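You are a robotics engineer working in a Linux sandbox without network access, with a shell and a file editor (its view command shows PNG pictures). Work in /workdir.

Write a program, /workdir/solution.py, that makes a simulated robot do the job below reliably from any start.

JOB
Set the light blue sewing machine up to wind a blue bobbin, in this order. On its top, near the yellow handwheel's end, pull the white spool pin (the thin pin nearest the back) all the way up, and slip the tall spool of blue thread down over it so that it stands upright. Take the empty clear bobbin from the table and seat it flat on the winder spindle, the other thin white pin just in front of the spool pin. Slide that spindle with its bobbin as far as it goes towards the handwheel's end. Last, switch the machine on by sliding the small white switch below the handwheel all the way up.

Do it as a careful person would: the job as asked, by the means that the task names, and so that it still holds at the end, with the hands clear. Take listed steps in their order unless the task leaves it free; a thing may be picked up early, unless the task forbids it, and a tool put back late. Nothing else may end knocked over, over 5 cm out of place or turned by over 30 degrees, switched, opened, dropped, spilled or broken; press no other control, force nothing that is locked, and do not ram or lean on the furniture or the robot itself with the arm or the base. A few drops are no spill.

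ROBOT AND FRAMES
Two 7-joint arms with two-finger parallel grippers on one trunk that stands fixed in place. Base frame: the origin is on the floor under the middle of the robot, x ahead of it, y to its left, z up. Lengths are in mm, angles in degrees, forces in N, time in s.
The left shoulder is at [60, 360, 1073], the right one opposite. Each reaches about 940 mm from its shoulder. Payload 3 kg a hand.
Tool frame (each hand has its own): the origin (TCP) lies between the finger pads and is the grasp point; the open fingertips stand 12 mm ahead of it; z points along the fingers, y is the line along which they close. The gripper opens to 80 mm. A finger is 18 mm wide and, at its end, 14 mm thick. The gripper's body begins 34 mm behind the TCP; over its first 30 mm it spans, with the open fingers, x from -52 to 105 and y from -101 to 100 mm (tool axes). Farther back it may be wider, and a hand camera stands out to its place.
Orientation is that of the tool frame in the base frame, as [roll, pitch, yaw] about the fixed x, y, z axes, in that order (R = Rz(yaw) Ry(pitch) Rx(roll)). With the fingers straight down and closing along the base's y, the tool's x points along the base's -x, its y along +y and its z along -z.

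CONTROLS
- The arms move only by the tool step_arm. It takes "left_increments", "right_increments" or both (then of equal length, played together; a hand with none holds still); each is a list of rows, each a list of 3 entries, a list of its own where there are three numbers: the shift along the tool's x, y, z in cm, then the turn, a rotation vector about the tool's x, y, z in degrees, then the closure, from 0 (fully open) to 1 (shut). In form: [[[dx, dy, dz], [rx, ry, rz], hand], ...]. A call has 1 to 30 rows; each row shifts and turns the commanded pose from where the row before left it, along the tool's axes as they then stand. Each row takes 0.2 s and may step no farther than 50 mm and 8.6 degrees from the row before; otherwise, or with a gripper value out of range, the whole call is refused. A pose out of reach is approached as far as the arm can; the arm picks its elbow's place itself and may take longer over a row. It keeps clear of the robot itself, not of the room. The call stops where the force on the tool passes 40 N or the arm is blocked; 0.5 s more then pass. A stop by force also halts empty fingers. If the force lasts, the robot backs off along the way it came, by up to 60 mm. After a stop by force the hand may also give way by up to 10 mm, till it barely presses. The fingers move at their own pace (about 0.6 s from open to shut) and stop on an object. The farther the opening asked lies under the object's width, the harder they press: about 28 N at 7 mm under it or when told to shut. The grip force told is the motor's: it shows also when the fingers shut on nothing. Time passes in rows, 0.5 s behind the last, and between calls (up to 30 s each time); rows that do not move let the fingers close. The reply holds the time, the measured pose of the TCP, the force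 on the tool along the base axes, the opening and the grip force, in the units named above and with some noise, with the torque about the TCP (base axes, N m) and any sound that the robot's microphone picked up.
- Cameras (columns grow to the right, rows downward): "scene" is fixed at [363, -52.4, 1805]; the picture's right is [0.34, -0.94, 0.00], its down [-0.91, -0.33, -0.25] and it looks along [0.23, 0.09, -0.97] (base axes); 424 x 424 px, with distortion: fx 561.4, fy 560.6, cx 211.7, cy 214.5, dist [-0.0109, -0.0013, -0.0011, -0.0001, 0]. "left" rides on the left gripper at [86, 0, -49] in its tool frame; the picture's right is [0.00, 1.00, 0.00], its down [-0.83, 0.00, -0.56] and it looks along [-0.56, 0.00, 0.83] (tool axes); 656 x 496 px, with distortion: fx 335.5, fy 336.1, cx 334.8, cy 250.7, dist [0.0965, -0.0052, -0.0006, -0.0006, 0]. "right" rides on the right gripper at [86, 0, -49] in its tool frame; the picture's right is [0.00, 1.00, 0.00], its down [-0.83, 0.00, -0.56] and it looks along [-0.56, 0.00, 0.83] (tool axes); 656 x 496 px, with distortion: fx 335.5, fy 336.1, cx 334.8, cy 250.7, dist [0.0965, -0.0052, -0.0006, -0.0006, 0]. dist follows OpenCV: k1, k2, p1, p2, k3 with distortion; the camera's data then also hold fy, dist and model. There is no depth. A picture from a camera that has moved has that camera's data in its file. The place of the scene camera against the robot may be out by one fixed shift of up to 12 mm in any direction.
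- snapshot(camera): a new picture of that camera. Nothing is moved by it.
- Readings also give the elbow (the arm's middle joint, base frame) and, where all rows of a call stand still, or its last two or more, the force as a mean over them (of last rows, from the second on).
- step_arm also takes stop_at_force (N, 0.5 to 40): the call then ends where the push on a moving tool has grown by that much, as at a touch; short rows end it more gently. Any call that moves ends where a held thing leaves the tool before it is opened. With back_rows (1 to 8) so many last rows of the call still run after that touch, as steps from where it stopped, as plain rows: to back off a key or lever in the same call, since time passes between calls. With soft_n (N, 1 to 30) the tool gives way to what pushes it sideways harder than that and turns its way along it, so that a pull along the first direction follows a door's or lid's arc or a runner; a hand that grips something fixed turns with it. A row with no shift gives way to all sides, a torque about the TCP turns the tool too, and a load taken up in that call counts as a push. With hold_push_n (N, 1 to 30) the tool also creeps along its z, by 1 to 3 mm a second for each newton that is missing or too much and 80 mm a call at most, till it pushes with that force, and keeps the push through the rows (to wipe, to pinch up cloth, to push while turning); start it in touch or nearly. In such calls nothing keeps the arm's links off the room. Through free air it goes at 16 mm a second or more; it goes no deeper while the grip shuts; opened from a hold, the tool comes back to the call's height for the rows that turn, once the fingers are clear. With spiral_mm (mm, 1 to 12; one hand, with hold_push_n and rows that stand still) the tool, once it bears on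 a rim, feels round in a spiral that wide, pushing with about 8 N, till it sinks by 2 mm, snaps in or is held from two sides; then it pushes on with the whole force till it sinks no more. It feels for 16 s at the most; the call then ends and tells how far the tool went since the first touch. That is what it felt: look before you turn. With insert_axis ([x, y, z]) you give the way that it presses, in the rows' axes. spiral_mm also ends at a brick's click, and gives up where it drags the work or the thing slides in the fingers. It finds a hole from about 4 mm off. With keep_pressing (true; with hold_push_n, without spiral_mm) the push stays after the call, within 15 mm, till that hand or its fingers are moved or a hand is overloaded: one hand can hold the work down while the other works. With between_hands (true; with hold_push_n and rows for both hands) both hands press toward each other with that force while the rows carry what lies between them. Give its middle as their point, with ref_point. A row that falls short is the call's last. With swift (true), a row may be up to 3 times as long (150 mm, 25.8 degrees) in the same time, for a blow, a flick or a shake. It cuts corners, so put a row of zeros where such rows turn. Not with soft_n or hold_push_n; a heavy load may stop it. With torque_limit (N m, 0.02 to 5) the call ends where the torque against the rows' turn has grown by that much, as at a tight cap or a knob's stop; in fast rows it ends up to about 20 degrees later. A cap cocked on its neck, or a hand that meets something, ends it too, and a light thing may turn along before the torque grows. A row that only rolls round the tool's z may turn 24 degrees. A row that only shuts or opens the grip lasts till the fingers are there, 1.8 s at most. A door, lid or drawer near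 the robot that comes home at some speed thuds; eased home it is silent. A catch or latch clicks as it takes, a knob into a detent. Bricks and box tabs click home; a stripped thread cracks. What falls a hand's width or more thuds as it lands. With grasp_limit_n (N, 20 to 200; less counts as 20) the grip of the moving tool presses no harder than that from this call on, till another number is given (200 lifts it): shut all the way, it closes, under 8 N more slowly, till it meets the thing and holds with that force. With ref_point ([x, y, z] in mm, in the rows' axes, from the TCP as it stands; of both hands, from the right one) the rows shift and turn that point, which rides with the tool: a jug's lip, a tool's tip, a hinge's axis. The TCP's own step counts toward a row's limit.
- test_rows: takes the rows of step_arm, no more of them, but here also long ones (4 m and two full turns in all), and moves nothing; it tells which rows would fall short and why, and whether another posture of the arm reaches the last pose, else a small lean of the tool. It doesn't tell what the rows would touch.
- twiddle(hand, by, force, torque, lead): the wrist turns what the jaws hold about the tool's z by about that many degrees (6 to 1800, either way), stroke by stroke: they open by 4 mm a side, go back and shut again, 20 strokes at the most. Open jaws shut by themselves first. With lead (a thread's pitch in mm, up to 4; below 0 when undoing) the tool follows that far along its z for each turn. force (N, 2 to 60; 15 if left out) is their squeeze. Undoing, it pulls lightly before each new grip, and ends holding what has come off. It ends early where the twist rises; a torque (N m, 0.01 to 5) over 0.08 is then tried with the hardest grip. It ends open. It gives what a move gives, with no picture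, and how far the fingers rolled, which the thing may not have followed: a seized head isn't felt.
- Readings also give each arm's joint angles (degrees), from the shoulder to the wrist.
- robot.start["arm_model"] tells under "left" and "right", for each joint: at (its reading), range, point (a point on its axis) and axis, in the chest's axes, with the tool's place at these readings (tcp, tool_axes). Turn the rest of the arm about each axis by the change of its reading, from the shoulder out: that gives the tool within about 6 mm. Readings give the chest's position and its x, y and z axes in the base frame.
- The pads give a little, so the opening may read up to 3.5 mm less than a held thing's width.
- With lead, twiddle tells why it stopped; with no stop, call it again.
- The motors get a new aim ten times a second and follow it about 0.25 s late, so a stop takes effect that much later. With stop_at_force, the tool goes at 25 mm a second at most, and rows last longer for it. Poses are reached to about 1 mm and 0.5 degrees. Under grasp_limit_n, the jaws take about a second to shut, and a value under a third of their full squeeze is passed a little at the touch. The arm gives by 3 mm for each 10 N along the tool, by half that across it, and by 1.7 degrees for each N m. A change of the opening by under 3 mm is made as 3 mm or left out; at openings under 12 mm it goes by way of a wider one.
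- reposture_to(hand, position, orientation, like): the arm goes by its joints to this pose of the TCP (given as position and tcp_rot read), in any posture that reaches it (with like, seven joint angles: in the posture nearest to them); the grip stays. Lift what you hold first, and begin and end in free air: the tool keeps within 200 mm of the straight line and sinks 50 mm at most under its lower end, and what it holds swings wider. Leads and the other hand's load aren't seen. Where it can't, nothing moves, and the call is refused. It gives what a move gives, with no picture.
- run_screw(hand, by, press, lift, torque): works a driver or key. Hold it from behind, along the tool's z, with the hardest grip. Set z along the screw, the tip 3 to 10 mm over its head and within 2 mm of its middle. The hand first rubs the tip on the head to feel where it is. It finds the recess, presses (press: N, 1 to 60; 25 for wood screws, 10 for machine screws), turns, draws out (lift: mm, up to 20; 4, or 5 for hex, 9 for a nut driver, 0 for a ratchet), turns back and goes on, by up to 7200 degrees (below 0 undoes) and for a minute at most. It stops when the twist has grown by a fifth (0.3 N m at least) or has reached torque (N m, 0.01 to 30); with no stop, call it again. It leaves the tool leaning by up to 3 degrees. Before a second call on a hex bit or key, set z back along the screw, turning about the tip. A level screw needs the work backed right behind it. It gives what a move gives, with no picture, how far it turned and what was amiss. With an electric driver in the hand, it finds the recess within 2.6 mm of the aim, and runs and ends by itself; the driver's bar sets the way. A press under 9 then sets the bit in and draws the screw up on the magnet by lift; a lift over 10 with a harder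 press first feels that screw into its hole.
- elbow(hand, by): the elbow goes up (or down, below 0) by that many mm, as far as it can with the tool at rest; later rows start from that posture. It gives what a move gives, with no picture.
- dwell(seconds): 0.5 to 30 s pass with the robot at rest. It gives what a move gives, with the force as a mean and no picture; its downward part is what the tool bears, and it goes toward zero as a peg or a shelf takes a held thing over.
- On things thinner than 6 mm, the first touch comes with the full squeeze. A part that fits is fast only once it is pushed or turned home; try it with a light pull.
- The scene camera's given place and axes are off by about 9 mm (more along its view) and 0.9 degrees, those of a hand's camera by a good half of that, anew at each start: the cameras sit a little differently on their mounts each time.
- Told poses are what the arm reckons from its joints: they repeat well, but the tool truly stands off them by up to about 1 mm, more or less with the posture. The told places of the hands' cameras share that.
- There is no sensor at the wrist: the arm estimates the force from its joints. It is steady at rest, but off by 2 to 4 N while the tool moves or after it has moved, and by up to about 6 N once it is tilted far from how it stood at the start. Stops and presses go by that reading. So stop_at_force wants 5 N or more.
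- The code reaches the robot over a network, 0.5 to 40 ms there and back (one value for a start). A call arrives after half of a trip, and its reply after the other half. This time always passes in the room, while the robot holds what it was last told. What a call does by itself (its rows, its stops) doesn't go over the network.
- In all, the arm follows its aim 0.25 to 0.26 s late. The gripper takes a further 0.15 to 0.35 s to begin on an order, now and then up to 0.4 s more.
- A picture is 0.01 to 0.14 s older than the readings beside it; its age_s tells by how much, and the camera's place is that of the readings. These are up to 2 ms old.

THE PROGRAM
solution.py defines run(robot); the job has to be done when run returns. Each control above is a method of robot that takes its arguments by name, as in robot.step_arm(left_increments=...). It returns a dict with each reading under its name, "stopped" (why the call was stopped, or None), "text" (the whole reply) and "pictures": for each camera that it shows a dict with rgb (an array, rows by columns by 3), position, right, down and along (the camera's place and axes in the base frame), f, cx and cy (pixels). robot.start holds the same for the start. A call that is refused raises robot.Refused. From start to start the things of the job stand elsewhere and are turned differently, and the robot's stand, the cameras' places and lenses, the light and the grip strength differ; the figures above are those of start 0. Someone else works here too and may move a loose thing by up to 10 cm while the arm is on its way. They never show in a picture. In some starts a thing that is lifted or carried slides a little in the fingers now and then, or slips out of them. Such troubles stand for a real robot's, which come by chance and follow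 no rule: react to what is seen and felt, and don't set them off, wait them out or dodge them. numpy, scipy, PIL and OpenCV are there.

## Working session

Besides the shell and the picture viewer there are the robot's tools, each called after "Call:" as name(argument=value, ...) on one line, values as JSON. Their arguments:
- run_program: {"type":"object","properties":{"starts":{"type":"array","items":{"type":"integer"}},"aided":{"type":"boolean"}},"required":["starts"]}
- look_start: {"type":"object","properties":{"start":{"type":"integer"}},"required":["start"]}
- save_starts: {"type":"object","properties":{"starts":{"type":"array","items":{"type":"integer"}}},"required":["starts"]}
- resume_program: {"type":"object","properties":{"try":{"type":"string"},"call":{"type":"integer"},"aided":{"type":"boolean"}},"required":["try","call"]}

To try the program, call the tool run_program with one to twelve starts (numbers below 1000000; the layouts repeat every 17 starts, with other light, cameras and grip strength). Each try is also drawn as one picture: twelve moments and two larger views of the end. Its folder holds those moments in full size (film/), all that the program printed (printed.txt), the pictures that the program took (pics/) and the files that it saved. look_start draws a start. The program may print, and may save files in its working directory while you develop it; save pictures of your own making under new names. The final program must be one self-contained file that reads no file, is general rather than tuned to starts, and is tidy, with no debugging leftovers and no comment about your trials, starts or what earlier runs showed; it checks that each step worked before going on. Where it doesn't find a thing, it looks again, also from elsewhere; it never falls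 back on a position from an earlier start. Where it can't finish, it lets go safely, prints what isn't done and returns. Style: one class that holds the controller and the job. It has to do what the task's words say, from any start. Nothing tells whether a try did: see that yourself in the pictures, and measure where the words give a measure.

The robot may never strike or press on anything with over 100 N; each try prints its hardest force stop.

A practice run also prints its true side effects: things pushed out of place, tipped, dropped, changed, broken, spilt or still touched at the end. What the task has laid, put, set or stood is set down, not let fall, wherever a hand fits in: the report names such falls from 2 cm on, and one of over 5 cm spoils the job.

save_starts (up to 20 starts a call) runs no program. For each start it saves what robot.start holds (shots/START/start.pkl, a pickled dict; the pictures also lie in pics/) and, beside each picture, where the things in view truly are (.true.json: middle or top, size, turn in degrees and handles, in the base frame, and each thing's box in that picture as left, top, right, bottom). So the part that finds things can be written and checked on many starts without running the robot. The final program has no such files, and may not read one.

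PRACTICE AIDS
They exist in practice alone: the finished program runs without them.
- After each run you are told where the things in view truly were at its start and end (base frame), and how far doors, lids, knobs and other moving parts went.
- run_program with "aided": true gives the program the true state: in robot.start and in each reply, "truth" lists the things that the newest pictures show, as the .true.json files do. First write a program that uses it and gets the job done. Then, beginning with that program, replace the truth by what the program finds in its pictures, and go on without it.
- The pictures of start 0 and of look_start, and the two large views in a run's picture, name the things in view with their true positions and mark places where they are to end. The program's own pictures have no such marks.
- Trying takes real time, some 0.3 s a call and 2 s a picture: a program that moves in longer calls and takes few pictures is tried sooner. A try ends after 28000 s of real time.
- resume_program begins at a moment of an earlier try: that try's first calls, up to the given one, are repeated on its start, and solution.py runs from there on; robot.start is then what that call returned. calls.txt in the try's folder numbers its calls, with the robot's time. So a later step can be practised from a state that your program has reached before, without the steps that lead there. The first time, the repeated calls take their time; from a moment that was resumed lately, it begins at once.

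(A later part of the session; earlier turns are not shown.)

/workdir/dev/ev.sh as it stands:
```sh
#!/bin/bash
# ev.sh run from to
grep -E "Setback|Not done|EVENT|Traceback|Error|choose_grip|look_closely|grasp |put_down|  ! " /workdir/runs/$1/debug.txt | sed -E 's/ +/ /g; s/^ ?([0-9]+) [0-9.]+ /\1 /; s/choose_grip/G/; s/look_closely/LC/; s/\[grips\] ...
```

Call:
run_program(starts=[23,24,25,27,29,30,31,32,33,34,35,36])

```text
start 23: the program ran to its end; ended at 210 s after 156 calls; force stops 0; side effects: none; picture: runs/026_start23/film.png
truly, at the start (base frame, mm): spool pin middle [650.0, -117.0, 978.0], slid to -0.0 (shut 0.0, open 32.0); thread spool middle [635.0, 150.0, 772.0], turned 180.0 degrees; spool pin seat top [650.0, -117.0, 986.0], turned 180.0 degrees; empty bobbin middle [742.0, 214.0, 756.0], turned 108.0 degrees; winder spindle seat top [630.0, -94.0, 990.0], turned 180.0 degrees; power switch middle [587.0, -59.0, 853.0], slid to -0.0 (shut 0.0, open 10.0); winder spindle middle [630.0, -94.0, 995.0], turned to -0.0 degrees (shut 0.0, open 360.0); stitch dial middle [726.0, -31.0, 947.0], turned to 40.0 degrees (shut 0.0, open 280.0); handwheel middle [580.0, -87.0, 940.0], turned to -0.0 degrees (shut 0.0, open 360.0); tension dial middle [783.0, -46.0, 954.0], turned to 80.0 degrees (shut 0.0, open 160.0); reverse lever middle [644.0, -37.0, 851.0], slid to -0.0 (shut 0.0, open 12.0); sewing machine middle [727.0, -87.0, 875.0], turned 180.0 degrees
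truly, at the end (base frame, mm): spool pin middle [650.0, -117.0, 1010.0], slid to 32.0 (shut 0.0, open 32.0); thread spool middle [650.0, -117.0, 1008.0], turned 167.0 degrees; spool pin seat top [650.0, -117.0, 986.0], turned 180.0 degrees; empty bobbin middle [624.0, -95.0, 996.0], turned 133.0 degrees; winder spindle seat top [624.0, -94.0, 990.0], turned 180.0 degrees; power switch middle [587.0, -59.0, 863.0], slid to 10.0 (shut 0.0, open 10.0); winder spindle middle [624.0, -94.0, 995.0], turned to -16.1 degrees (shut 0.0, open 360.0); handwheel middle [580.0, -87.0, 940.0], turned to -0.0 degrees (shut 0.0, open 360.0); stitch dial middle [726.0, -31.0, 947.0], turned to 40.0 degrees (shut 0.0, open 280.0); dotted cotton patch middle [698.0, 336.0, 751.0], its own corners [[761.0, 424.0, 751.0], [633.0, 418.0, 751.0], [638.0, 251.0, 751.0], [765.0, 257.0, 752.0]], 100% lying open; thread spool middle [575.0, 190.0, 772.0], turned 180.0 degrees; tension dial middle [783.0, -46.0, 954.0], turned to 80.0 degrees (shut 0.0, open 160.0)
truly, parts that move: spool pin slides from 0 (shut) to 32 (open) mm: -0 at the start, -0 to 32 on the way, 32 at the end; power switch slides from 0 (shut) to 10 (open) mm: -0 at the start, -0 to 10 on the way, 10 at the end; winder spindle turns from 0 (shut) to 360 (open) degrees: -0 at the start, -16.3 to -0 on the way, -16.1 at the end; stitch dial turns from 0 (shut) to 280 (open) degrees: 40 at the start, 40 to 40 on the way, 40 at the end; handwheel turns from 0 (shut) to 360 (open) degrees: -0 at the start, -0 to -0 on the way, -0 at the end; tension dial turns from 0 (shut) to 160 (open) degrees: 80 at the start, 80 to 80 on the way, 80 at the end; reverse lever slides from 0 (shut) to 12 (open) mm: -0 at the start, -0 to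 -0 on the way, -0 at the end; presser foot lever turns from 0 (shut) to 55 (open) degrees: -0 at the start, -0 to -0 on the way, -0 at the end

start 24: the program ran to its end; ended at 221 s after 160 calls; force stops 0; side effects: none; picture: runs/026_start24/film.png
truly, at the start (base frame, mm): spool pin middle [650.0, -167.0, 978.0], slid to -0.0 (shut 0.0, open 32.0); thread spool middle [635.0, 100.0, 772.0], turned -180.0 degrees; spool pin seat top [650.0, -167.0, 986.0], turned -180.0 degrees; empty bobbin middle [740.0, 127.0, 756.0], turned -10.0 degrees; winder spindle seat top [630.0, -144.0, 990.0], turned -180.0 degrees; power switch middle [587.0, -109.0, 853.0], slid to -0.0 (shut 0.0, open 10.0); winder spindle middle [630.0, -144.0, 995.0], turned to -0.0 degrees (shut 0.0, open 360.0); handwheel middle [580.0, -137.0, 940.0], turned to -0.0 degrees (shut 0.0, open 360.0); stitch dial middle [726.0, -80.0, 947.0], turned to 40.0 degrees (shut 0.0, open 280.0); tension dial middle [783.0, -96.0, 954.0], turned to 80.0 degrees (shut 0.0, open 160.0); reverse lever middle [645.0, -87.0, 851.0], slid to -0.0 (shut 0.0, open 12.0); sewing machine middle [727.0, -137.0, 875.0], turned -180.0 degrees; thread spool middle [575.0, 140.0, 772.0], turned 180.0 degrees; pedal tread middle [509.0, 17.0, 772.0], turned to -0.0 degrees (shut 0.0, open 7.0); presser foot lever middle [799.0, -209.0, 885.0], turned to -0.0 degrees (shut 0.0, open 55.0); power plug middle [580.0, -157.0, 802.0], turned -90.0 degrees
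truly, at the end (base frame, mm): thread spool middle [649.0, -167.0, 1008.0], turned 167.0 degrees; spool pin seat top [650.0, -167.0, 986.0], turned -180.0 degrees; empty bobbin middle [624.0, -144.0, 996.0], turned 52.0 degrees; winder spindle seat top [624.0, -144.0, 990.0], turned -180.0 degrees; power switch middle [587.0, -109.0, 863.0], slid to 10.0 (shut 0.0, open 10.0); winder spindle middle [624.0, -144.0, 995.0], turned to -6.4 degrees (shut 0.0, open 360.0); handwheel middle [580.0, -137.0, 940.0], turned to -0.0 degrees (shut 0.0, open 360.0); dotted cotton patch middle [698.0, 286.0, 751.0], its own corners [[761.0, 374.0, 751.0], [633.0, 368.0, 751.0], [638.0, 201.0, 751.0], [765.0, 208.0, 752.0]], 100% lying open
truly, parts that move: spool pin slides from 0 (shut) to 32 (open) mm: -0 at the start, -0 to 32 on the way, 32 at the end; power switch slides from 0 (shut) to 10 (open) mm: -0 at the start, -0 to 10 on the way, 10 at the end; winder spindle turns from 0 (shut) to 360 (open) degrees: -0 at the start, -6.4 to 0.1 on the way, -6.4 at the end; handwheel turns from 0 (shut) to 360 (open) degrees: -0 at the start, -0 to -0 on the way, -0 at the end; stitch dial turns from 0 (shut) to 280 (open) degrees: 40 at the start, 40 to 40 on the way, 40 at the end; tension dial turns from 0 (shut) to 160 (open) degrees: 80 at the start, 80 to 80 on the way, 80 at the end; reverse lever slides from 0 (shut) to 12 (open) mm: -0 at the start, -0 to -0 on the way, -0 at the end; pedal tread turns from 0 (shut) to 7 (open) degrees: -0 at the start, -0 to -0 on the way, -0 at the end

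start 25: the program ran to its end; ended at 267 s after 189 calls; force stops 0; side effects: none; picture: runs/026_start25/film.png
truly, at the start (base frame, mm): spool pin middle [650.0, -117.0, 978.0], slid to -0.0 (shut 0.0, open 32.0); thread spool middle [635.0, 150.0, 772.0], turned 180.0 degrees; spool pin seat top [650.0, -117.0, 986.0], turned 180.0 degrees; empty bobbin middle [765.0, 199.0, 756.0], turned 158.0 degrees; winder spindle seat top [630.0, -94.0, 990.0], turned 180.0 degrees; power switch middle [587.0, -59.0, 853.0], slid to -0.0 (shut 0.0, open 10.0); winder spindle middle [630.0, -94.0, 995.0], turned to -0.0 degrees (shut 0.0, open 360.0); stitch dial middle [726.0, -31.0, 947.0], turned to 40.0 degrees (shut 0.0, open 280.0); handwheel middle [580.0, -87.0, 940.0], turned to -0.0 degrees (shut 0.0, open 360.0); tension dial middle [783.0, -46.0, 954.0], turned to 80.0 degrees (shut 0.0, open 160.0); reverse lever middle [644.0, -37.0, 851.0], slid to -0.0 (shut 0.0, open 12.0); thread spool middle [575.0, 190.0, 772.0], turned 180.0 degrees; sewing machine middle [727.0, -87.0, 875.0], turned 180.0 degrees; thread spool middle [700.0, 125.0, 772.0], turned 180.0 degrees; pedal tread middle [509.0, 67.0, 772.0], turned to -0.0 degrees (shut 0.0, open 7.0); pedal plug middle [582.0, -65.0, 809.0], turned -90.0 degrees
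truly, at the end (base frame, mm): thread spool middle [650.0, -117.0, 1008.0], turned 179.0 degrees; spool pin seat top [650.0, -117.0, 986.0], turned 180.0 degrees; empty bobbin middle [624.0, -94.0, 996.0], turned 136.0 degrees; winder spindle seat top [624.0, -94.0, 990.0], turned 180.0 degrees; power switch middle [587.0, -59.0, 863.0], slid to 10.0 (shut 0.0, open 10.0); winder spindle middle [624.0, -94.0, 995.0], turned to 0.4 degrees (shut 0.0, open 360.0); handwheel middle [580.0, -87.0, 940.0], turned to -0.0 degrees (shut 0.0, open 360.0); stitch dial middle [726.0, -30.0, 947.0], turned to 40.0 degrees (shut 0.0, open 280.0); dotted cotton patch middle [698.0, 336.0, 751.0], its own corners [[761.0, 424.0, 751.0], [633.0, 418.0, 751.0], [638.0, 251.0, 751.0], [765.0, 257.0, 752.0]], 100% lying open; thread spool middle [575.0, 190.0, 772.0], turned 180.0 degrees
truly, parts that move: spool pin slides from 0 (shut) to 32 (open) mm: -0 at the start, -0 to 31.9 on the way, 31.8 at the end; power switch slides from 0 (shut) to 10 (open) mm: -0 at the start, -0 to 10 on the way, 10 at the end; winder spindle turns from 0 (shut) to 360 (open) degrees: -0 at the start, -0 to 0.7 on the way, 0.4 at the end; stitch dial turns from 0 (shut) to 280 (open) degrees: 40 at the start, 40 to 40 on the way, 40 at the end; handwheel turns from 0 (shut) to 360 (open) degrees: -0 at the start, -0 to -0 on the way, -0 at the end; tension dial turns from 0 (shut) to 160 (open) degrees: 80 at the start, 80 to 80 on the way, 80 at the end; reverse lever slides from 0 (shut) to 12 (open) mm: -0 at the start, -0 to -0 on the way, -0 at the end; pedal tread turns from 0 (shut) to 7 (open) degrees: -0 at the start, -0 to -0 on the way, -0 at the end
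64 Setback: the blue spool slipped out

start 27: the program ran to its end; ended at 220 s after 158 calls; force stops 0; side effects: none; picture: runs/026_start27/film.png
truly, at the start (base frame, mm): spool pin middle [650.0, -167.0, 978.0], slid to -0.0 (shut 0.0, open 32.0); thread spool middle [635.0, 100.0, 772.0], turned -180.0 degrees; spool pin seat top [650.0, -167.0, 986.0], turned -180.0 degrees; empty bobbin middle [773.0, 131.0, 756.0], turned -98.0 degrees; winder spindle seat top [630.0, -144.0, 990.0], turned -180.0 degrees; power switch middle [587.0, -109.0, 853.0], slid to -0.0 (shut 0.0, open 10.0); winder spindle middle [630.0, -144.0, 995.0], turned to -0.0 degrees (shut 0.0, open 360.0); handwheel middle [580.0, -137.0, 940.0], turned to -0.0 degrees (shut 0.0, open 360.0); stitch dial middle [726.0, -80.0, 947.0], turned to 40.0 degrees (shut 0.0, open 280.0); tension dial middle [783.0, -96.0, 954.0], turned to 80.0 degrees (shut 0.0, open 160.0); thread spool middle [575.0, 140.0, 772.0], turned 180.0 degrees
truly, at the end (base frame, mm): thread spool middle [649.0, -167.0, 1008.0], turned -176.0 degrees; spool pin seat top [650.0, -167.0, 986.0], turned 180.0 degrees; empty bobbin middle [624.0, -144.0, 996.0], turned -31.0 degrees; winder spindle seat top [624.0, -144.0, 990.0], turned 180.0 degrees; power switch middle [587.0, -109.0, 863.0], slid to 10.0 (shut 0.0, open 10.0); winder spindle middle [624.0, -144.0, 995.0], turned to 1.0 degrees (shut 0.0, open 360.0); handwheel middle [580.0, -137.0, 940.0], turned to 0.0 degrees (shut 0.0, open 360.0); dotted cotton patch middle [698.0, 286.0, 751.0], its own corners [[761.0, 374.0, 751.0], [633.0, 368.0, 751.0], [638.0, 201.0, 751.0], [765.0, 208.0, 752.0]], 100% lying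 open
truly, parts that move: spool pin slides from 0 (shut) to 32 (open) mm: -0 at the start, -0 to 32 on the way, 31.9 at the end; power switch slides from 0 (shut) to 10 (open) mm: -0 at the start, -0 to 10 on the way, 10 at the end; winder spindle turns from 0 (shut) to 360 (open) degrees: -0 at the start, -0 to 2.4 on the way, 1 at the end; handwheel turns from 0 (shut) to 360 (open) degrees: -0 at the start, -0 to -0 on the way, 0 at the end; stitch dial turns from 0 (shut) to 280 (open) degrees: 40 at the start, 40 to 40 on the way, 40 at the end; tension dial turns from 0 (shut) to 160 (open) degrees: 80 at the start, 80 to 80 on the way, 80 at the end; reverse lever slides from 0 (shut) to 12 (open) mm: -0 at the start, -0 to -0 on the way, -0 at the end; presser foot lever turns from 0 (shut) to 55 (open) degrees: -0 at the start, -0 to -0 on the way, -0 at the end

start 29: the program ran to its end; ended at 215 s after 155 calls; force stops 0; side effects: none; picture: runs/026_start29/film.png
truly, at the start (base frame, mm): spool pin middle [650.0, -117.0, 978.0], slid to -0.0 (shut 0.0, open 32.0); thread spool middle [651.0, 145.0, 772.0], turned 153.0 degrees; spool pin seat top [650.0, -117.0, 986.0], turned -180.0 degrees; empty bobbin middle [755.0, 200.0, 756.0], turned -180.0 degrees; winder spindle seat top [630.0, -94.0, 990.0], turned -180.0 degrees; power switch middle [587.0, -59.0, 853.0], slid to -0.0 (shut 0.0, open 10.0); winder spindle middle [630.0, -94.0, 995.0], turned to -0.0 degrees (shut 0.0, open 360.0); handwheel middle [580.0, -87.0, 940.0], turned to -0.0 degrees (shut 0.0, open 360.0); stitch dial middle [726.0, -30.0, 947.0], turned to 40.0 degrees (shut 0.0, open 280.0); tension dial middle [783.0, -46.0, 954.0],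 turned to 80.0 degrees (shut 0.0, open 160.0); sewing machine middle [727.0, -87.0, 875.0], turned -180.0 degrees; reverse lever middle [645.0, -37.0, 851.0], slid to -0.0 (shut 0.0, open 12.0); thread spool middle [575.0, 190.0, 772.0], turned 180.0 degrees
truly, at the end (base frame, mm): spool pin middle [650.0, -117.0, 1010.0], slid to 32.0 (shut 0.0, open 32.0); thread spool middle [650.0, -117.0, 1008.0], turned 138.0 degrees; spool pin seat top [650.0, -117.0, 986.0], turned -180.0 degrees; empty bobbin middle [624.0, -94.0, 996.0], turned 160.0 degrees; winder spindle seat top [624.0, -94.0, 990.0], turned -180.0 degrees; power switch middle [587.0, -59.0, 863.0], slid to 10.0 (shut 0.0, open 10.0); winder spindle middle [624.0, -94.0, 995.0], turned to -0.6 degrees (shut 0.0, open 360.0); handwheel middle [580.0, -87.0, 940.0], turned to -0.0 degrees (shut 0.0, open 360.0); stitch dial middle [726.0, -30.0, 947.0], turned to 40.0 degrees (shut 0.0, open 280.0); dotted cotton patch middle [698.0, 336.0, 751.0], its own corners [[761.0, 424.0, 751.0], [633.0, 418.0, 751.0], [638.0, 251.0, 751.0], [765.0, 258.0, 752.0]], 100% lying open; thread spool middle [575.0, 190.0, 772.0], turned 180.0 degrees; tension dial middle [783.0, -45.0, 954.0], turned to 80.0 degrees (shut 0.0, open 160.0)
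truly, parts that move: spool pin slides from 0 (shut) to 32 (open) mm: -0 at the start, -0 to 32 on the way, 32 at the end; power switch slides from 0 (shut) to 10 (open) mm: -0 at the start, -0 to 10 on the way, 10 at the end; winder spindle turns from 0 (shut) to 360 (open) degrees: -0 at the start, -0.6 to 0.4 on the way, -0.6 at the end; handwheel turns from 0 (shut) to 360 (open) degrees: -0 at the start, -0 to -0 on the way, -0 at the end; stitch dial turns from 0 (shut) to 280 (open) degrees: 40 at the start, 40 to 40 on the way, 40 at the end; tension dial turns from 0 (shut) to 160 (open) degrees: 80 at the start, 80 to 80 on the way, 80 at the end; reverse lever slides from 0 (shut) to 12 (open) mm: -0 at the start, -0 to -0 on the way, -0 at the end; presser foot lever turns from 0 (shut) to 55 (open) degrees: -0 at the start, -0 to -0 on the way, -0 at the end

start 30: the program ran to its end; ended at 226 s after 160 calls; force stops 0; side effects: none; picture: runs/026_start30/film.png
truly, at the start (base frame, mm): spool pin middle [650.0, -217.0, 978.0], slid to -0.0 (shut 0.0, open 32.0); thread spool middle [628.0, 70.0, 772.0], turned 57.0 degrees; spool pin seat top [650.0, -217.0, 986.0], turned 180.0 degrees; empty bobbin middle [775.0, 85.0, 756.0], turned 36.0 degrees; winder spindle seat top [630.0, -194.0, 990.0], turned 180.0 degrees; power switch middle [587.0, -159.0, 853.0], slid to -0.0 (shut 0.0, open 10.0); winder spindle middle [630.0, -194.0, 995.0], turned to -0.0 degrees (shut 0.0, open 360.0); handwheel middle [580.0, -187.0, 940.0], turned to -0.0 degrees (shut 0.0, open 360.0); stitch dial middle [726.0, -131.0, 947.0], turned to 40.0 degrees (shut 0.0, open 280.0); tension dial middle [783.0, -146.0, 954.0], turned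 to 80.0 degrees (shut 0.0, open 160.0); reverse lever middle [644.0, -137.0, 851.0], slid to -0.0 (shut 0.0, open 12.0)
truly, at the end (base frame, mm): spool pin middle [650.0, -217.0, 1010.0], slid to 32.0 (shut 0.0, open 32.0); thread spool middle [650.0, -218.0, 1008.0], turned -166.0 degrees; spool pin seat top [650.0, -217.0, 986.0], turned 180.0 degrees; empty bobbin middle [624.0, -194.0, 996.0], turned 121.0 degrees; winder spindle seat top [624.0, -194.0, 990.0], turned 180.0 degrees; power switch middle [587.0, -159.0, 863.0], slid to 10.0 (shut 0.0, open 10.0); winder spindle middle [624.0, -194.0, 995.0], turned to -9.2 degrees (shut 0.0, open 360.0); handwheel middle [580.0, -187.0, 940.0], turned to -0.0 degrees (shut 0.0, open 360.0); dotted cotton patch middle [698.0, 236.0, 751.0], its own corners [[761.0, 324.0, 751.0], [633.0, 318.0, 751.0], [638.0, 151.0, 751.0], [765.0, 157.0, 752.0]], 100% lying open; stitch dial middle [726.0, -131.0, 947.0], turned to 40.0 degrees (shut 0.0, open 280.0); power plug middle [580.0, -207.0, 802.0], turned -90.0 degrees; sewing machine middle [727.0, -187.0, 875.0], turned 180.0 degrees
truly, parts that move: spool pin slides from 0 (shut) to 32 (open) mm: -0 at the start, -0 to 32 on the way, 32 at the end; power switch slides from 0 (shut) to 10 (open) mm: -0 at the start, -0 to 10 on the way, 10 at the end; winder spindle turns from 0 (shut) to 360 (open) degrees: -0 at the start, -9.3 to -0 on the way, -9.2 at the end; handwheel turns from 0 (shut) to 360 (open) degrees: -0 at the start, -0 to -0 on the way, -0 at the end; stitch dial turns from 0 (shut) to 280 (open) degrees: 40 at the start, 40 to 40 on the way, 40 at the end; tension dial turns from 0 (shut) to 160 (open) degrees: 80 at the start, 80 to 80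 on the way, 80 at the end; reverse lever slides from 0 (shut) to 12 (open) mm: -0 at the start, -0 to -0 on the way, -0 at the end; lint roller drum turns from 0 (shut) to 360 (open) degrees: 0 at the start, 0 to 0 on the way, 0 at the end

start 31: the program ran to its end; ended at 220 s after 156 calls; force stops 0; side effects: none; picture: runs/026_start31/film.png
truly, at the start (base frame, mm): spool pin middle [650.0, -167.0, 978.0], slid to -0.0 (shut 0.0, open 32.0); thread spool middle [635.0, 100.0, 772.0], turned -180.0 degrees; spool pin seat top [650.0, -167.0, 986.0], turned -180.0 degrees; empty bobbin middle [763.0, 130.0, 756.0], turned 142.0 degrees; winder spindle seat top [630.0, -144.0, 990.0], turned -180.0 degrees; power switch middle [587.0, -109.0, 853.0], slid to -0.0 (shut 0.0, open 10.0); winder spindle middle [630.0, -144.0, 995.0], turned to -0.0 degrees (shut 0.0, open 360.0); handwheel middle [580.0, -137.0, 940.0], turned to -0.0 degrees (shut 0.0, open 360.0); stitch dial middle [726.0, -80.0, 947.0], turned to 40.0 degrees (shut 0.0, open 280.0); tension dial middle [783.0, -96.0, 954.0], turned to 80.0 degrees (shut 0.0, open 160.0); thread spool middle [575.0, 140.0, 772.0], turned 180.0 degrees
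truly, at the end (base frame, mm): thread spool middle [650.0, -167.0, 1008.0], turned 167.0 degrees; spool pin seat top [650.0, -167.0, 986.0], turned -180.0 degrees; empty bobbin middle [624.0, -144.0, 996.0], turned -148.0 degrees; winder spindle seat top [624.0, -144.0, 990.0], turned -180.0 degrees; power switch middle [587.0, -109.0, 863.0], slid to 10.0 (shut 0.0, open 10.0); winder spindle middle [624.0, -144.0, 995.0], turned to 0.7 degrees (shut 0.0, open 360.0); handwheel middle [580.0, -137.0, 940.0], turned to 0.0 degrees (shut 0.0, open 360.0); dotted cotton patch middle [698.0, 286.0, 751.0], its own corners [[761.0, 374.0, 751.0], [633.0, 368.0, 751.0], [638.0, 201.0, 751.0], [765.0, 208.0, 752.0]], 100% lying open
truly, parts that move: spool pin slides from 0 (shut) to 32 (open) mm: -0 at the start, -0 to 32 on the way, 32 at the end; power switch slides from 0 (shut) to 10 (open) mm: -0 at the start, -0 to 10 on the way, 10 at the end; winder spindle turns from 0 (shut) to 360 (open) degrees: -0 at the start, -0 to 0.8 on the way, 0.7 at the end; handwheel turns from 0 (shut) to 360 (open) degrees: -0 at the start, -0 to -0 on the way, 0 at the end; stitch dial turns from 0 (shut) to 280 (open) degrees: 40 at the start, 40 to 40 on the way, 40 at the end; tension dial turns from 0 (shut) to 160 (open) degrees: 80 at the start, 80 to 80 on the way, 80 at the end; reverse lever slides from 0 (shut) to 12 (open) mm: -0 at the start, -0 to -0 on the way, -0 at the end; presser foot lever turns from 0 (shut) to 55 (open) degrees: -0 at the start, -0 to -0 on the way, -0 at the end

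start 32: the program ran to its end; ended at 1471 s after 562 calls; force stops 0; side effects: spool blue tipped; power switch was not taken as far as it goes; picture: runs/026_start32/film.png
truly, at the start (base frame, mm): spool pin middle [650.0, -167.0, 978.0], slid to -0.0 (shut 0.0, open 32.0); thread spool middle [655.0, 115.0, 772.0], turned 156.0 degrees; spool pin seat top [650.0, -167.0, 986.0], turned 180.0 degrees; empty bobbin middle [735.0, 130.0, 756.0], turned 89.0 degrees; winder spindle seat top [630.0, -144.0, 990.0], turned 180.0 degrees; power switch middle [587.0, -109.0, 853.0], slid to -0.0 (shut 0.0, open 10.0); winder spindle middle [630.0, -144.0, 995.0], turned to -0.0 degrees (shut 0.0, open 360.0); stitch dial middle [726.0, -81.0, 947.0], turned to 40.0 degrees (shut 0.0, open 280.0); tension dial middle [783.0, -96.0, 954.0], turned to 80.0 degrees (shut 0.0, open 160.0); handwheel middle [580.0, -137.0, 940.0], turned to -0.0 degrees (shut 0.0, open 360.0); reverse lever middle [644.0, -87.0, 851.0], slid to -0.0 (shut 0.0, open 12.0); thread spool middle [575.0, 140.0, 772.0], turned 180.0 degrees; thread spool middle [700.0, 75.0, 772.0], turned 180.0 degrees; sewing machine middle [727.0, -137.0, 875.0], turned 180.0 degrees; presser foot lever middle [799.0, -209.0, 885.0], turned to -0.0 degrees (shut 0.0, open 55.0); pedal tread middle [509.0, 17.0, 772.0], turned to -0.0 degrees (shut 0.0, open 7.0)
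truly, at the end (base frame, mm): spool pin middle [650.0, -167.0, 1010.0], slid to 32.0 (shut 0.0, open 32.0); thread spool middle [626.0, -64.0, 762.0], turned 88.0 degrees; spool pin seat top [650.0, -167.0, 986.0], turned 180.0 degrees; empty bobbin middle [735.0, 130.0, 756.0], turned 89.0 degrees; winder spindle seat top [630.0, -144.0, 990.0], turned 180.0 degrees; power switch middle [587.0, -109.0, 853.0], slid to -0.0 (shut 0.0, open 10.0); winder spindle middle [630.0, -144.0, 995.0], turned to -0.0 degrees (shut 0.0, open 360.0); handwheel middle [580.0, -137.0, 940.0], turned to 0.0 degrees (shut 0.0, open 360.0); dotted cotton patch middle [698.0, 286.0, 751.0], its own corners [[761.0, 374.0, 751.0], [633.0, 368.0, 751.0], [638.0, 201.0, 751.0], [765.0, 207.0, 752.0]], 100% lying open
truly, parts that move: spool pin slides from 0 (shut) to 32 (open) mm: -0 at the start, -0 to 32 on the way, 32 at the end; power switch slides from 0 (shut) to 10 (open) mm: -0 at the start, -0 to -0 on the way, -0 at the end; winder spindle turns from 0 (shut) to 360 (open) degrees: -0 at the start, -0 to -0 on the way, -0 at the end; stitch dial turns from 0 (shut) to 280 (open) degrees: 40 at the start, 40 to 40 on the way, 40 at the end; tension dial turns from 0 (shut) to 160 (open) degrees: 80 at the start, 80 to 80 on the way, 80 at the end; handwheel turns from 0 (shut) to 360 (open) degrees: -0 at the start, -0 to -0 on the way, 0 at the end; reverse lever slides from 0 (shut) to 12 (open) mm: -0 at the start, -0 to -0 on the way, -0 at the end; presser foot lever turns from 0 (shut) to 55 (open) degrees: -0 at the start, -0 to -0 on the way, -0 at the end
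63 Setback: the blue spool slipped out
143 Setback: the blue spool slipped out
202 Setback: the blue spool slipped out
379 Setback: the blue spool wasn't found within reach
560 Setback: the blue spool wasn't found within reach
562 Not done: the spool isn't on its pin; the bobbin isn't on the spindle; the spindle isn't slid over; the machine isn't switched on

start 33: the program ran to its end; ended at 210 s after 154 calls; force stops 0; side effects: none; picture: runs/026_start33/film.png
truly, at the start (base frame, mm): spool pin middle [650.0, -117.0, 978.0], slid to -0.0 (shut 0.0, open 32.0); thread spool middle [635.0, 150.0, 772.0], turned 180.0 degrees; spool pin seat top [650.0, -117.0, 986.0], turned 180.0 degrees; empty bobbin middle [740.0, 214.0, 756.0], turned 42.0 degrees; winder spindle seat top [630.0, -94.0, 990.0], turned 180.0 degrees; power switch middle [587.0, -59.0, 853.0], slid to -0.0 (shut 0.0, open 10.0); winder spindle middle [630.0, -94.0, 995.0], turned to -0.0 degrees (shut 0.0, open 360.0); handwheel middle [580.0, -87.0, 940.0], turned to -0.0 degrees (shut 0.0, open 360.0); stitch dial middle [726.0, -31.0, 947.0], turned to 40.0 degrees (shut 0.0, open 280.0); sewing machine middle [727.0, -87.0, 875.0], turned 180.0 degrees; tension dial middle [783.0, -46.0, 954.0], turned to 80.0 degrees (shut 0.0, open 160.0); power plug middle [580.0, -107.0, 802.0], turned -90.0 degrees; presser foot lever middle [799.0, -159.0, 885.0], turned to -0.0 degrees (shut 0.0, open 55.0); reverse lever middle [644.0, -37.0, 851.0], slid to -0.0 (shut 0.0, open 12.0); pedal plug middle [582.0, -65.0, 809.0], turned -90.0 degrees; thread spool middle [575.0, 190.0, 772.0], turned 180.0 degrees
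truly, at the end (base frame, mm): thread spool middle [650.0, -117.0, 1008.0], turned 167.0 degrees; spool pin seat top [650.0, -117.0, 986.0], turned 180.0 degrees; empty bobbin middle [624.0, -95.0, 996.0], turned 77.0 degrees; winder spindle seat top [624.0, -94.0, 990.0], turned 180.0 degrees; power switch middle [587.0, -59.0, 863.0], slid to 10.0 (shut 0.0, open 10.0); winder spindle middle [624.0, -94.0, 995.0], turned to -9.2 degrees (shut 0.0, open 360.0); handwheel middle [580.0, -87.0, 940.0], turned to -0.0 degrees (shut 0.0, open 360.0); stitch dial middle [726.0, -31.0, 947.0], turned to 40.0 degrees (shut 0.0, open 280.0); dotted cotton patch middle [698.0, 336.0, 751.0], its own corners [[761.0, 424.0, 751.0], [633.0, 418.0, 751.0], [638.0, 251.0, 751.0], [765.0, 257.0, 752.0]], 100% lying open; thread spool middle [575.0, 190.0, 772.0], turned 180.0 degrees; tension dial middle [783.0, -46.0, 954.0], turned to 80.0 degrees (shut 0.0, open 160.0)
truly, parts that move: spool pin slides from 0 (shut) to 32 (open) mm: -0 at the start, -0 to 32 on the way, 32 at the end; power switch slides from 0 (shut) to 10 (open) mm: -0 at the start, -0 to 10 on the way, 10 at the end; winder spindle turns from 0 (shut) to 360 (open) degrees: -0 at the start, -9.4 to -0 on the way, -9.2 at the end; handwheel turns from 0 (shut) to 360 (open) degrees: -0 at the start, -0 to -0 on the way, -0 at the end; stitch dial turns from 0 (shut) to 280 (open) degrees: 40 at the start, 40 to 40 on the way, 40 at the end; tension dial turns from 0 (shut) to 160 (open) degrees: 80 at the start, 80 to 80 on the way, 80 at the end; presser foot lever turns from 0 (shut) to 55 (open) degrees: -0 at the start, -0 to -0 on the way, -0 at the end; reverse lever slides from 0 (shut) to 12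 (open) mm: -0 at the start, -0 to -0 on the way, -0 at the end

start 34: the program ran to its end; ended at 211 s after 154 calls; force stops 0; side effects: none; picture: runs/026_start34/film.png
truly, at the start (base frame, mm): spool pin middle [650.0, -117.0, 978.0], slid to -0.0 (shut 0.0, open 32.0); thread spool middle [645.0, 151.0, 772.0], turned 108.0 degrees; spool pin seat top [650.0, -117.0, 986.0], turned 180.0 degrees; empty bobbin middle [745.0, 207.0, 756.0], turned 53.0 degrees; winder spindle seat top [630.0, -94.0, 990.0], turned 180.0 degrees; power switch middle [587.0, -59.0, 853.0], slid to -0.0 (shut 0.0, open 10.0); winder spindle middle [630.0, -94.0, 995.0], turned to -0.0 degrees (shut 0.0, open 360.0); handwheel middle [580.0, -87.0, 940.0], turned to -0.0 degrees (shut 0.0, open 360.0); stitch dial middle [726.0, -31.0, 947.0], turned to 40.0 degrees (shut 0.0, open 280.0); sewing machine middle [727.0, -87.0, 875.0], turned 180.0 degrees; tension dial middle [783.0, -46.0, 954.0], turned to 80.0 degrees (shut 0.0, open 160.0); presser foot lever middle [799.0, -159.0, 885.0], turned to -0.0 degrees (shut 0.0, open 55.0); reverse lever middle [644.0, -37.0, 851.0], slid to -0.0 (shut 0.0, open 12.0); power plug middle [580.0, -107.0, 802.0], turned -90.0 degrees; pedal plug middle [582.0, -65.0, 809.0], turned -90.0 degrees; presser foot middle [800.0, -112.0, 843.0], slid to -0.0 (shut 0.0, open 8.0)
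truly, at the end (base frame, mm): spool pin middle [650.0, -117.0, 1010.0], slid to 32.0 (shut 0.0, open 32.0); thread spool middle [650.0, -117.0, 1008.0], turned 92.0 degrees; spool pin seat top [650.0, -117.0, 986.0], turned 180.0 degrees; empty bobbin middle [624.0, -95.0, 996.0], turned 97.0 degrees; winder spindle seat top [624.0, -94.0, 990.0], turned 180.0 degrees; power switch middle [587.0, -59.0, 863.0], slid to 10.0 (shut 0.0, open 10.0); winder spindle middle [624.0, -94.0, 995.0], turned to 0.8 degrees (shut 0.0, open 360.0); handwheel middle [580.0, -87.0, 940.0], turned to 0.0 degrees (shut 0.0, open 360.0); stitch dial middle [726.0, -31.0, 947.0], turned to 40.0 degrees (shut 0.0, open 280.0); dotted cotton patch middle [698.0, 336.0, 751.0], its own corners [[761.0, 424.0, 751.0], [633.0, 418.0, 751.0], [638.0, 251.0, 751.0], [765.0, 257.0, 752.0]], 100% lying open; thread spool middle [575.0, 190.0, 772.0], turned 180.0 degrees; tension dial middle [783.0, -46.0, 954.0], turned to 80.0 degrees (shut 0.0, open 160.0)
truly, parts that move: spool pin slides from 0 (shut) to 32 (open) mm: -0 at the start, -0 to 32 on the way, 32 at the end; power switch slides from 0 (shut) to 10 (open) mm: -0 at the start, -0 to 10 on the way, 10 at the end; winder spindle turns from 0 (shut) to 360 (open) degrees: -0 at the start, -0.1 to 0.9 on the way, 0.8 at the end; handwheel turns from 0 (shut) to 360 (open) degrees: -0 at the start, -0 to -0 on the way, 0 at the end; stitch dial turns from 0 (shut) to 280 (open) degrees: 40 at the start, 40 to 40 on the way, 40 at the end; tension dial turns from 0 (shut) to 160 (open) degrees: 80 at the start, 80 to 80 on the way, 80 at the end; presser foot lever turns from 0 (shut) to 55 (open) degrees: -0 at the start, -0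 to -0 on the way, -0 at the end; reverse lever slides from 0 (shut) to 12 (open) mm: -0 at the start, -0 to -0 on the way, -0 at the end

start 35: the program ran to its end; ended at 217 s after 156 calls; force stops 0; side effects: none; picture: runs/026_start35/film.png
truly, at the start (base frame, mm): spool pin middle [650.0, -217.0, 978.0], slid to -0.0 (shut 0.0, open 32.0); thread spool middle [638.0, 41.0, 772.0], turned -25.0 degrees; spool pin seat top [650.0, -217.0, 986.0], turned -180.0 degrees; empty bobbin middle [746.0, 101.0, 756.0], turned 38.0 degrees; winder spindle seat top [630.0, -194.0, 990.0], turned -180.0 degrees; power switch middle [587.0, -159.0, 853.0], slid to -0.0 (shut 0.0, open 10.0); winder spindle middle [630.0, -194.0, 995.0], turned to -0.0 degrees (shut 0.0, open 360.0); handwheel middle [580.0, -187.0, 940.0], turned to -0.0 degrees (shut 0.0, open 360.0); stitch dial middle [726.0, -130.0, 947.0], turned to 40.0 degrees (shut 0.0, open 280.0); reverse lever middle [645.0, -137.0, 851.0], slid to -0.0 (shut 0.0, open 12.0); tension dial middle [783.0, -146.0, 954.0], turned to 80.0 degrees (shut 0.0, open 160.0)
truly, at the end (base frame, mm): spool pin middle [650.0, -217.0, 1010.0], slid to 32.0 (shut 0.0, open 32.0); thread spool middle [649.0, -217.0, 1008.0], turned -55.0 degrees; spool pin seat top [650.0, -217.0, 986.0], turned 180.0 degrees; empty bobbin middle [625.0, -194.0, 996.0], turned 11.0 degrees; winder spindle seat top [624.0, -194.0, 990.0], turned 180.0 degrees; power switch middle [587.0, -159.0, 863.0], slid to 9.9 (shut 0.0, open 10.0); winder spindle middle [624.0, -194.0, 995.0], turned to 12.5 degrees (shut 0.0, open 360.0); handwheel middle [580.0, -187.0, 940.0], turned to 0.0 degrees (shut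 0.0, open 360.0); dotted cotton patch middle [698.0, 236.0, 751.0], its own corners [[761.0, 324.0, 751.0], [633.0, 318.0, 751.0], [638.0, 151.0, 751.0], [765.0, 158.0, 752.0]], 100% lying open; button middle [700.0, 410.0, 752.0], turned -20.0 degrees; stitch dial middle [726.0, -130.0, 947.0], turned to 40.0 degrees (shut 0.0, open 280.0); power plug middle [580.0, -207.0, 802.0], turned -90.0 degrees; lint roller drum middle [620.0, 496.0, 775.0], turned to 0.0 degrees (shut 0.0, open 360.0); button middle [640.0, 440.0, 752.0], turned -60.0 degrees; button middle [580.0, 410.0, 752.0], turned 180.0 degrees; sewing machine middle [727.0, -187.0, 875.0], turned 180.0 degrees
truly, parts that move: spool pin slides from 0 (shut) to 32 (open) mm: -0 at the start, -0 to 32 on the way, 32 at the end; power switch slides from 0 (shut) to 10 (open) mm: -0 at the start, -0 to 10 on the way, 9.9 at the end; winder spindle turns from 0 (shut) to 360 (open) degrees: -0 at the start, -0 to 12.5 on the way, 12.5 at the end; handwheel turns from 0 (shut) to 360 (open) degrees: -0 at the start, -0 to -0 on the way, 0 at the end; stitch dial turns from 0 (shut) to 280 (open) degrees: 40 at the start, 40 to 40 on the way, 40 at the end; reverse lever slides from 0 (shut) to 12 (open) mm: -0 at the start, -0 to -0 on the way, -0 at the end; tension dial turns from 0 (shut) to 160 (open) degrees: 80 at the start, 80 to 80 on the way, 80 at the end; lint roller drum turns from 0 (shut) to 360 (open) degrees: 0 at the start, 0 to 0 on the way, 0 at the end

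start 36: the program ran to its end; ended at 215 s after 155 calls; force stops 0; side effects: none; picture: runs/026_start36/film.png
truly, at the start (base frame, mm): spool pin middle [650.0, -217.0, 978.0], slid to -0.0 (shut 0.0, open 32.0); thread spool middle [635.0, 50.0, 772.0], turned -180.0 degrees; spool pin seat top [650.0, -217.0, 986.0], turned -180.0 degrees; empty bobbin middle [747.0, 117.0, 756.0], turned -45.0 degrees; winder spindle seat top [630.0, -194.0, 990.0], turned -180.0 degrees; power switch middle [587.0, -159.0, 853.0], slid to -0.0 (shut 0.0, open 10.0); winder spindle middle [630.0, -194.0, 995.0], turned to -0.0 degrees (shut 0.0, open 360.0); handwheel middle [580.0, -187.0, 940.0], turned to -0.0 degrees (shut 0.0, open 360.0); stitch dial middle [726.0, -130.0, 947.0], turned to 40.0 degrees (shut 0.0, open 280.0); tension dial middle [783.0, -146.0, 954.0], turned to 80.0 degrees (shut 0.0, open 160.0); sewing machine middle [727.0, -187.0, 875.0], turned -180.0 degrees; presser foot lever middle [799.0, -259.0, 885.0], turned to -0.0 degrees (shut 0.0, open 55.0); reverse lever middle [645.0, -137.0, 851.0], slid to -0.0 (shut 0.0, open 12.0); power plug middle [580.0, -207.0, 802.0], turned -90.0 degrees
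truly, at the end (base frame, mm): spool pin middle [650.0, -217.0, 1010.0], slid to 31.9 (shut 0.0, open 32.0); thread spool middle [649.0, -218.0, 1008.0], turned 150.0 degrees; spool pin seat top [650.0, -217.0, 986.0], turned -180.0 degrees; empty bobbin middle [624.0, -194.0, 996.0], turned -9.0 degrees; winder spindle seat top [624.0, -194.0, 990.0], turned -180.0 degrees; power switch middle [587.0, -159.0, 863.0], slid to 10.0 (shut 0.0, open 10.0); winder spindle middle [624.0, -194.0, 995.0], turned to -9.5 degrees (shut 0.0, open 360.0); handwheel middle [580.0, -187.0, 940.0], turned to -0.0 degrees (shut 0.0, open 360.0); dotted cotton patch middle [698.0, 236.0, 751.0], its own corners [[761.0, 324.0, 751.0], [633.0, 318.0, 751.0], [638.0, 151.0, 751.0], [765.0, 158.0, 752.0]], 100% lying open; stitch dial middle [726.0, -130.0, 947.0], turned to 40.0 degrees (shut 0.0, open 280.0); power plug middle [579.0, -207.0, 802.0], turned -90.0 degrees; sewing machine middle [727.0, -186.0, 875.0], turned -180.0 degrees
truly, parts that move: spool pin slides from 0 (shut) to 32 (open) mm: -0 at the start, -0 to 32 on the way, 31.9 at the end; power switch slides from 0 (shut) to 10 (open) mm: -0 at the start, -0 to 10 on the way, 10 at the end; winder spindle turns from 0 (shut) to 360 (open) degrees: -0 at the start, -9.5 to -0 on the way, -9.5 at the end; handwheel turns from 0 (shut) to 360 (open) degrees: -0 at the start, -0 to -0 on the way, -0 at the end; stitch dial turns from 0 (shut) to 280 (open) degrees: 40 at the start, 40 to 40 on the way, 40 at the end; tension dial turns from 0 (shut) to 160 (open) degrees: 80 at the start, 80 to 80 on the way, 80 at the end; presser foot lever turns from 0 (shut) to 55 (open) degrees: -0 at the start, -0 to -0 on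 the way, -0 at the end; reverse lever slides from 0 (shut) to 12 (open) mm: -0 at the start, -0 to -0 on the way, -0 at the end
```

```bash
cd /workdir; dev/ev.sh 026_start32 1 26; dev/ev.sh 026_start25 1 20; grep -nE "^ ?(5[5-9]|6[0-4]|13[0-9]|14[0-4]|19[0-9]|20[0-3]) " runs/026_start32/debug.txt | grep -v read_table | sed -E 's/ +/ /g' | cut -c1-170
```

```text
48 G b(653,115,772 0.80) 40 -> (h-45 t11 b0 w26) | 63 E None | ! cross [ 650.89 -167.34 1093.58] -34.63 11 sp slipped out|Setback: sp slipped out|78 LC b(689,115,763 L0 0.79) -> b(690,115,762 L0 0.80) |78 G b(690,115,762 L0 0.80) 40 -> (h-105 t8 b0 w49) |94 put_down 7.50 -> None |103 LC b(637,94,763 L105 0.82) -> b(638,95,762 L105 0.92) |103 G b(638,95,762 L105 0.92) 100 -> (h-75 t30 b0 w26) |119 put_down -45 -> None |128 LC b(662,136,772 0.80) -> b(664,136,772 0.84) |128 G b(664,136,772 0.84) 200 -> (h-30 t10 b0 w26) |143 E thud | ! cross [ 648.84 -166.7 1094.52] -35.02 10 sp slipped out|Setback: sp slipped out|158 LC b(653,-44,771 0.83) -> b(653,-43,771 0.85) |158 G b(653,-43,771 0.85) 40 -> (h-90 t30 b4 w26) |178 put_down 30.00 -> None |187 LC b(621,91,771 0.85) -> b(622,91,771 0.83) |187 G b(622,91,771 0.83) 100 -> (h-25 t10 b0 w26) |202 E thud | ! cross [ 648.95 -166.77 1093.09] -35.06 10 sp slipped out|Setback: sp slipped out|217 LC b(623,-59,762 L-1 0.54) -> b(624,-62,762 L178 0.66) |217 G b(624,-62,762 L178 0.66) 40 -> None |226 LC b(623,-62,762 L-2 0.65) -> b(624,-62,762 L178 0.66) |
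48 G b(636,149,772 0.85) 40 -> (h-20 t2 b0 w26) | 64 E thud | ! cross [ 651.32 -117.85 1092.66] -35.27 2 sp slipped out|Setback: sp slipped out|78 LC b(613,131,772 0.85) -> b(613,131,771 0.83) |78 G b(613,131,771 0.83) 40 -> (h-20 t2 b0 w26) |118 G e(766,198,756 0.69) 40 -> (h0 t0 b0 w20) |166 E click |182 E click |
28: 57 72.8 feel left [654.17 115.14 785.64] 8 4 h-45/t11.0 -> False | at [654.2, 115.1, 785.8] F [-1.8, 1.6, 0.2] gap 38.4 
29: 58 74.3 feel left [654.17 115.14 777.64] 8 2 h-45/t11.0 -> False | at [654.2, 115.6, 778.1] F [-0.6, 1.4, 2.1] gap 38.4 
30: 59 75.4 open_to left 0.00 -> None | at [654.0, 115.3, 777.9] F [-1.0, 1.6, 2.0] gap 23.6 
31: 60 76.5 grasp b(653,115,772 0.80) Grip(h-45 t11 b0 w26) -> True 
33: 62 77.5 measure_load view62 -> 0.38 centre [0.88 0.03 6.59] top [-0.2 0. -0.98] 
34: 63 step_arm EVENT None stopped in row 5 (left hand): the held thing left the tool; the commanded pose is now the measured one
37: 64 81.1 open_to left 8.00 -> None | at [654.1, 115.5, 923.2] F [-2.3, 0.8, -0.9] gap 8.1 
126:131 235.7 feel left [663.53 136.15 857.51] 10 5 h-30/t10.0 -> False | at [663.8, 136.1, 858.0] F [-2.0, 2.4, 1.4] gap 38.4 
127:131 235.7 cross [663.53 136.15 857.51] -30 10 -> None 
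129:134 239.7 feel left [663.5 136.59 812.56] 8 4 h-30/t10.0 -> False | at [663.0, 136.1, 812.4] F [-2.6, -0.1, 2.2] gap 38.4 
131:137 242.8 feel left [663.5 136.39 785.83] 8 4 h-30/t10.0 -> False | at [663.7, 136.4, 786.0] F [-2.2, -0.2, 2.8] gap 38.4 
132:138 244.3 feel left [663.5 136.39 777.83] 8 2 h-30/t10.0 -> False | at [664.0, 136.5, 778.4] F [-1.5, -1.0, 2.5] gap 38.4 
133:139 245.4 open_to left 0.00 -> None | at [664.0, 136.4, 778.4] F [-1.5, -1.0, 2.5] gap 25.4 
134:140 246.5 grasp b(664,136,772 0.84) Grip(h-30 t10 b0 w26) -> True 
136:142 247.5 measure_load view142 -> 0.89 centre [1.05 0.18 7.38] top [-0.17 -0. -0.98] 
137:143 step_arm EVENT thud stopped in row 10 (left hand): the held thing left the tool; the commanded pose is now the measured one
140:144 252.1 open_to left 8.00 -> None | at [662.2, 135.1, 1036.9] F [-3.1, 1.6, 1.3] gap 8.1 
199:190 339.3 feel left [622.46 91.16 857.47] 10 5 h-25/t10.0 -> False | at [622.4, 91.6, 856.8] F [-0.8, 1.0, -0.3] gap 38.1 
200:190 339.3 cross [622.46 91.16 857.47] -25 10 -> None 
202:193 343.3 feel left [622.06 91.28 812.58] 8 4 h-25/t10.0 -> False | at [623.0, 90.9, 812.8] F [-2.6, 2.3, 0.5] gap 38.1 
204:196 346.4 feel left [622.47 91.09 785.68] 8 4 h-25/t10.0 -> False | at [621.8, 92.1, 785.9] F [-1.7, 0.6, 1.3] gap 38.1 
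205:197 347.9 feel left [622.47 91.09 777.68] 8 2 h-25/t10.0 -> False | at [622.3, 90.6, 777.4] F [-1.1, 2.2, 1.6] gap 38.1 
206:198 349.0 open_to left 0.00 -> None | at [622.4, 90.6, 777.4] F [-1.5, 2.4, 1.5] gap 25.4 
207:199 350.3 grasp b(622,91,771 0.83) Grip(h-25 t10 b0 w26) -> True 
209:201 351.3 measure_load view201 -> 0.67 centre [0.75 0.25 6.35] top [-0.17 -0. -0.99] 
210:202 step_arm EVENT thud stopped in row 8 (left hand): the held thing left the tool; the commanded pose is now the measured one
213:203 355.4 open_to left 8.00 -> None | at [621.2, 90.3, 981.8] F [-1.2, 3.2, 1.8] gap 8.1 
```

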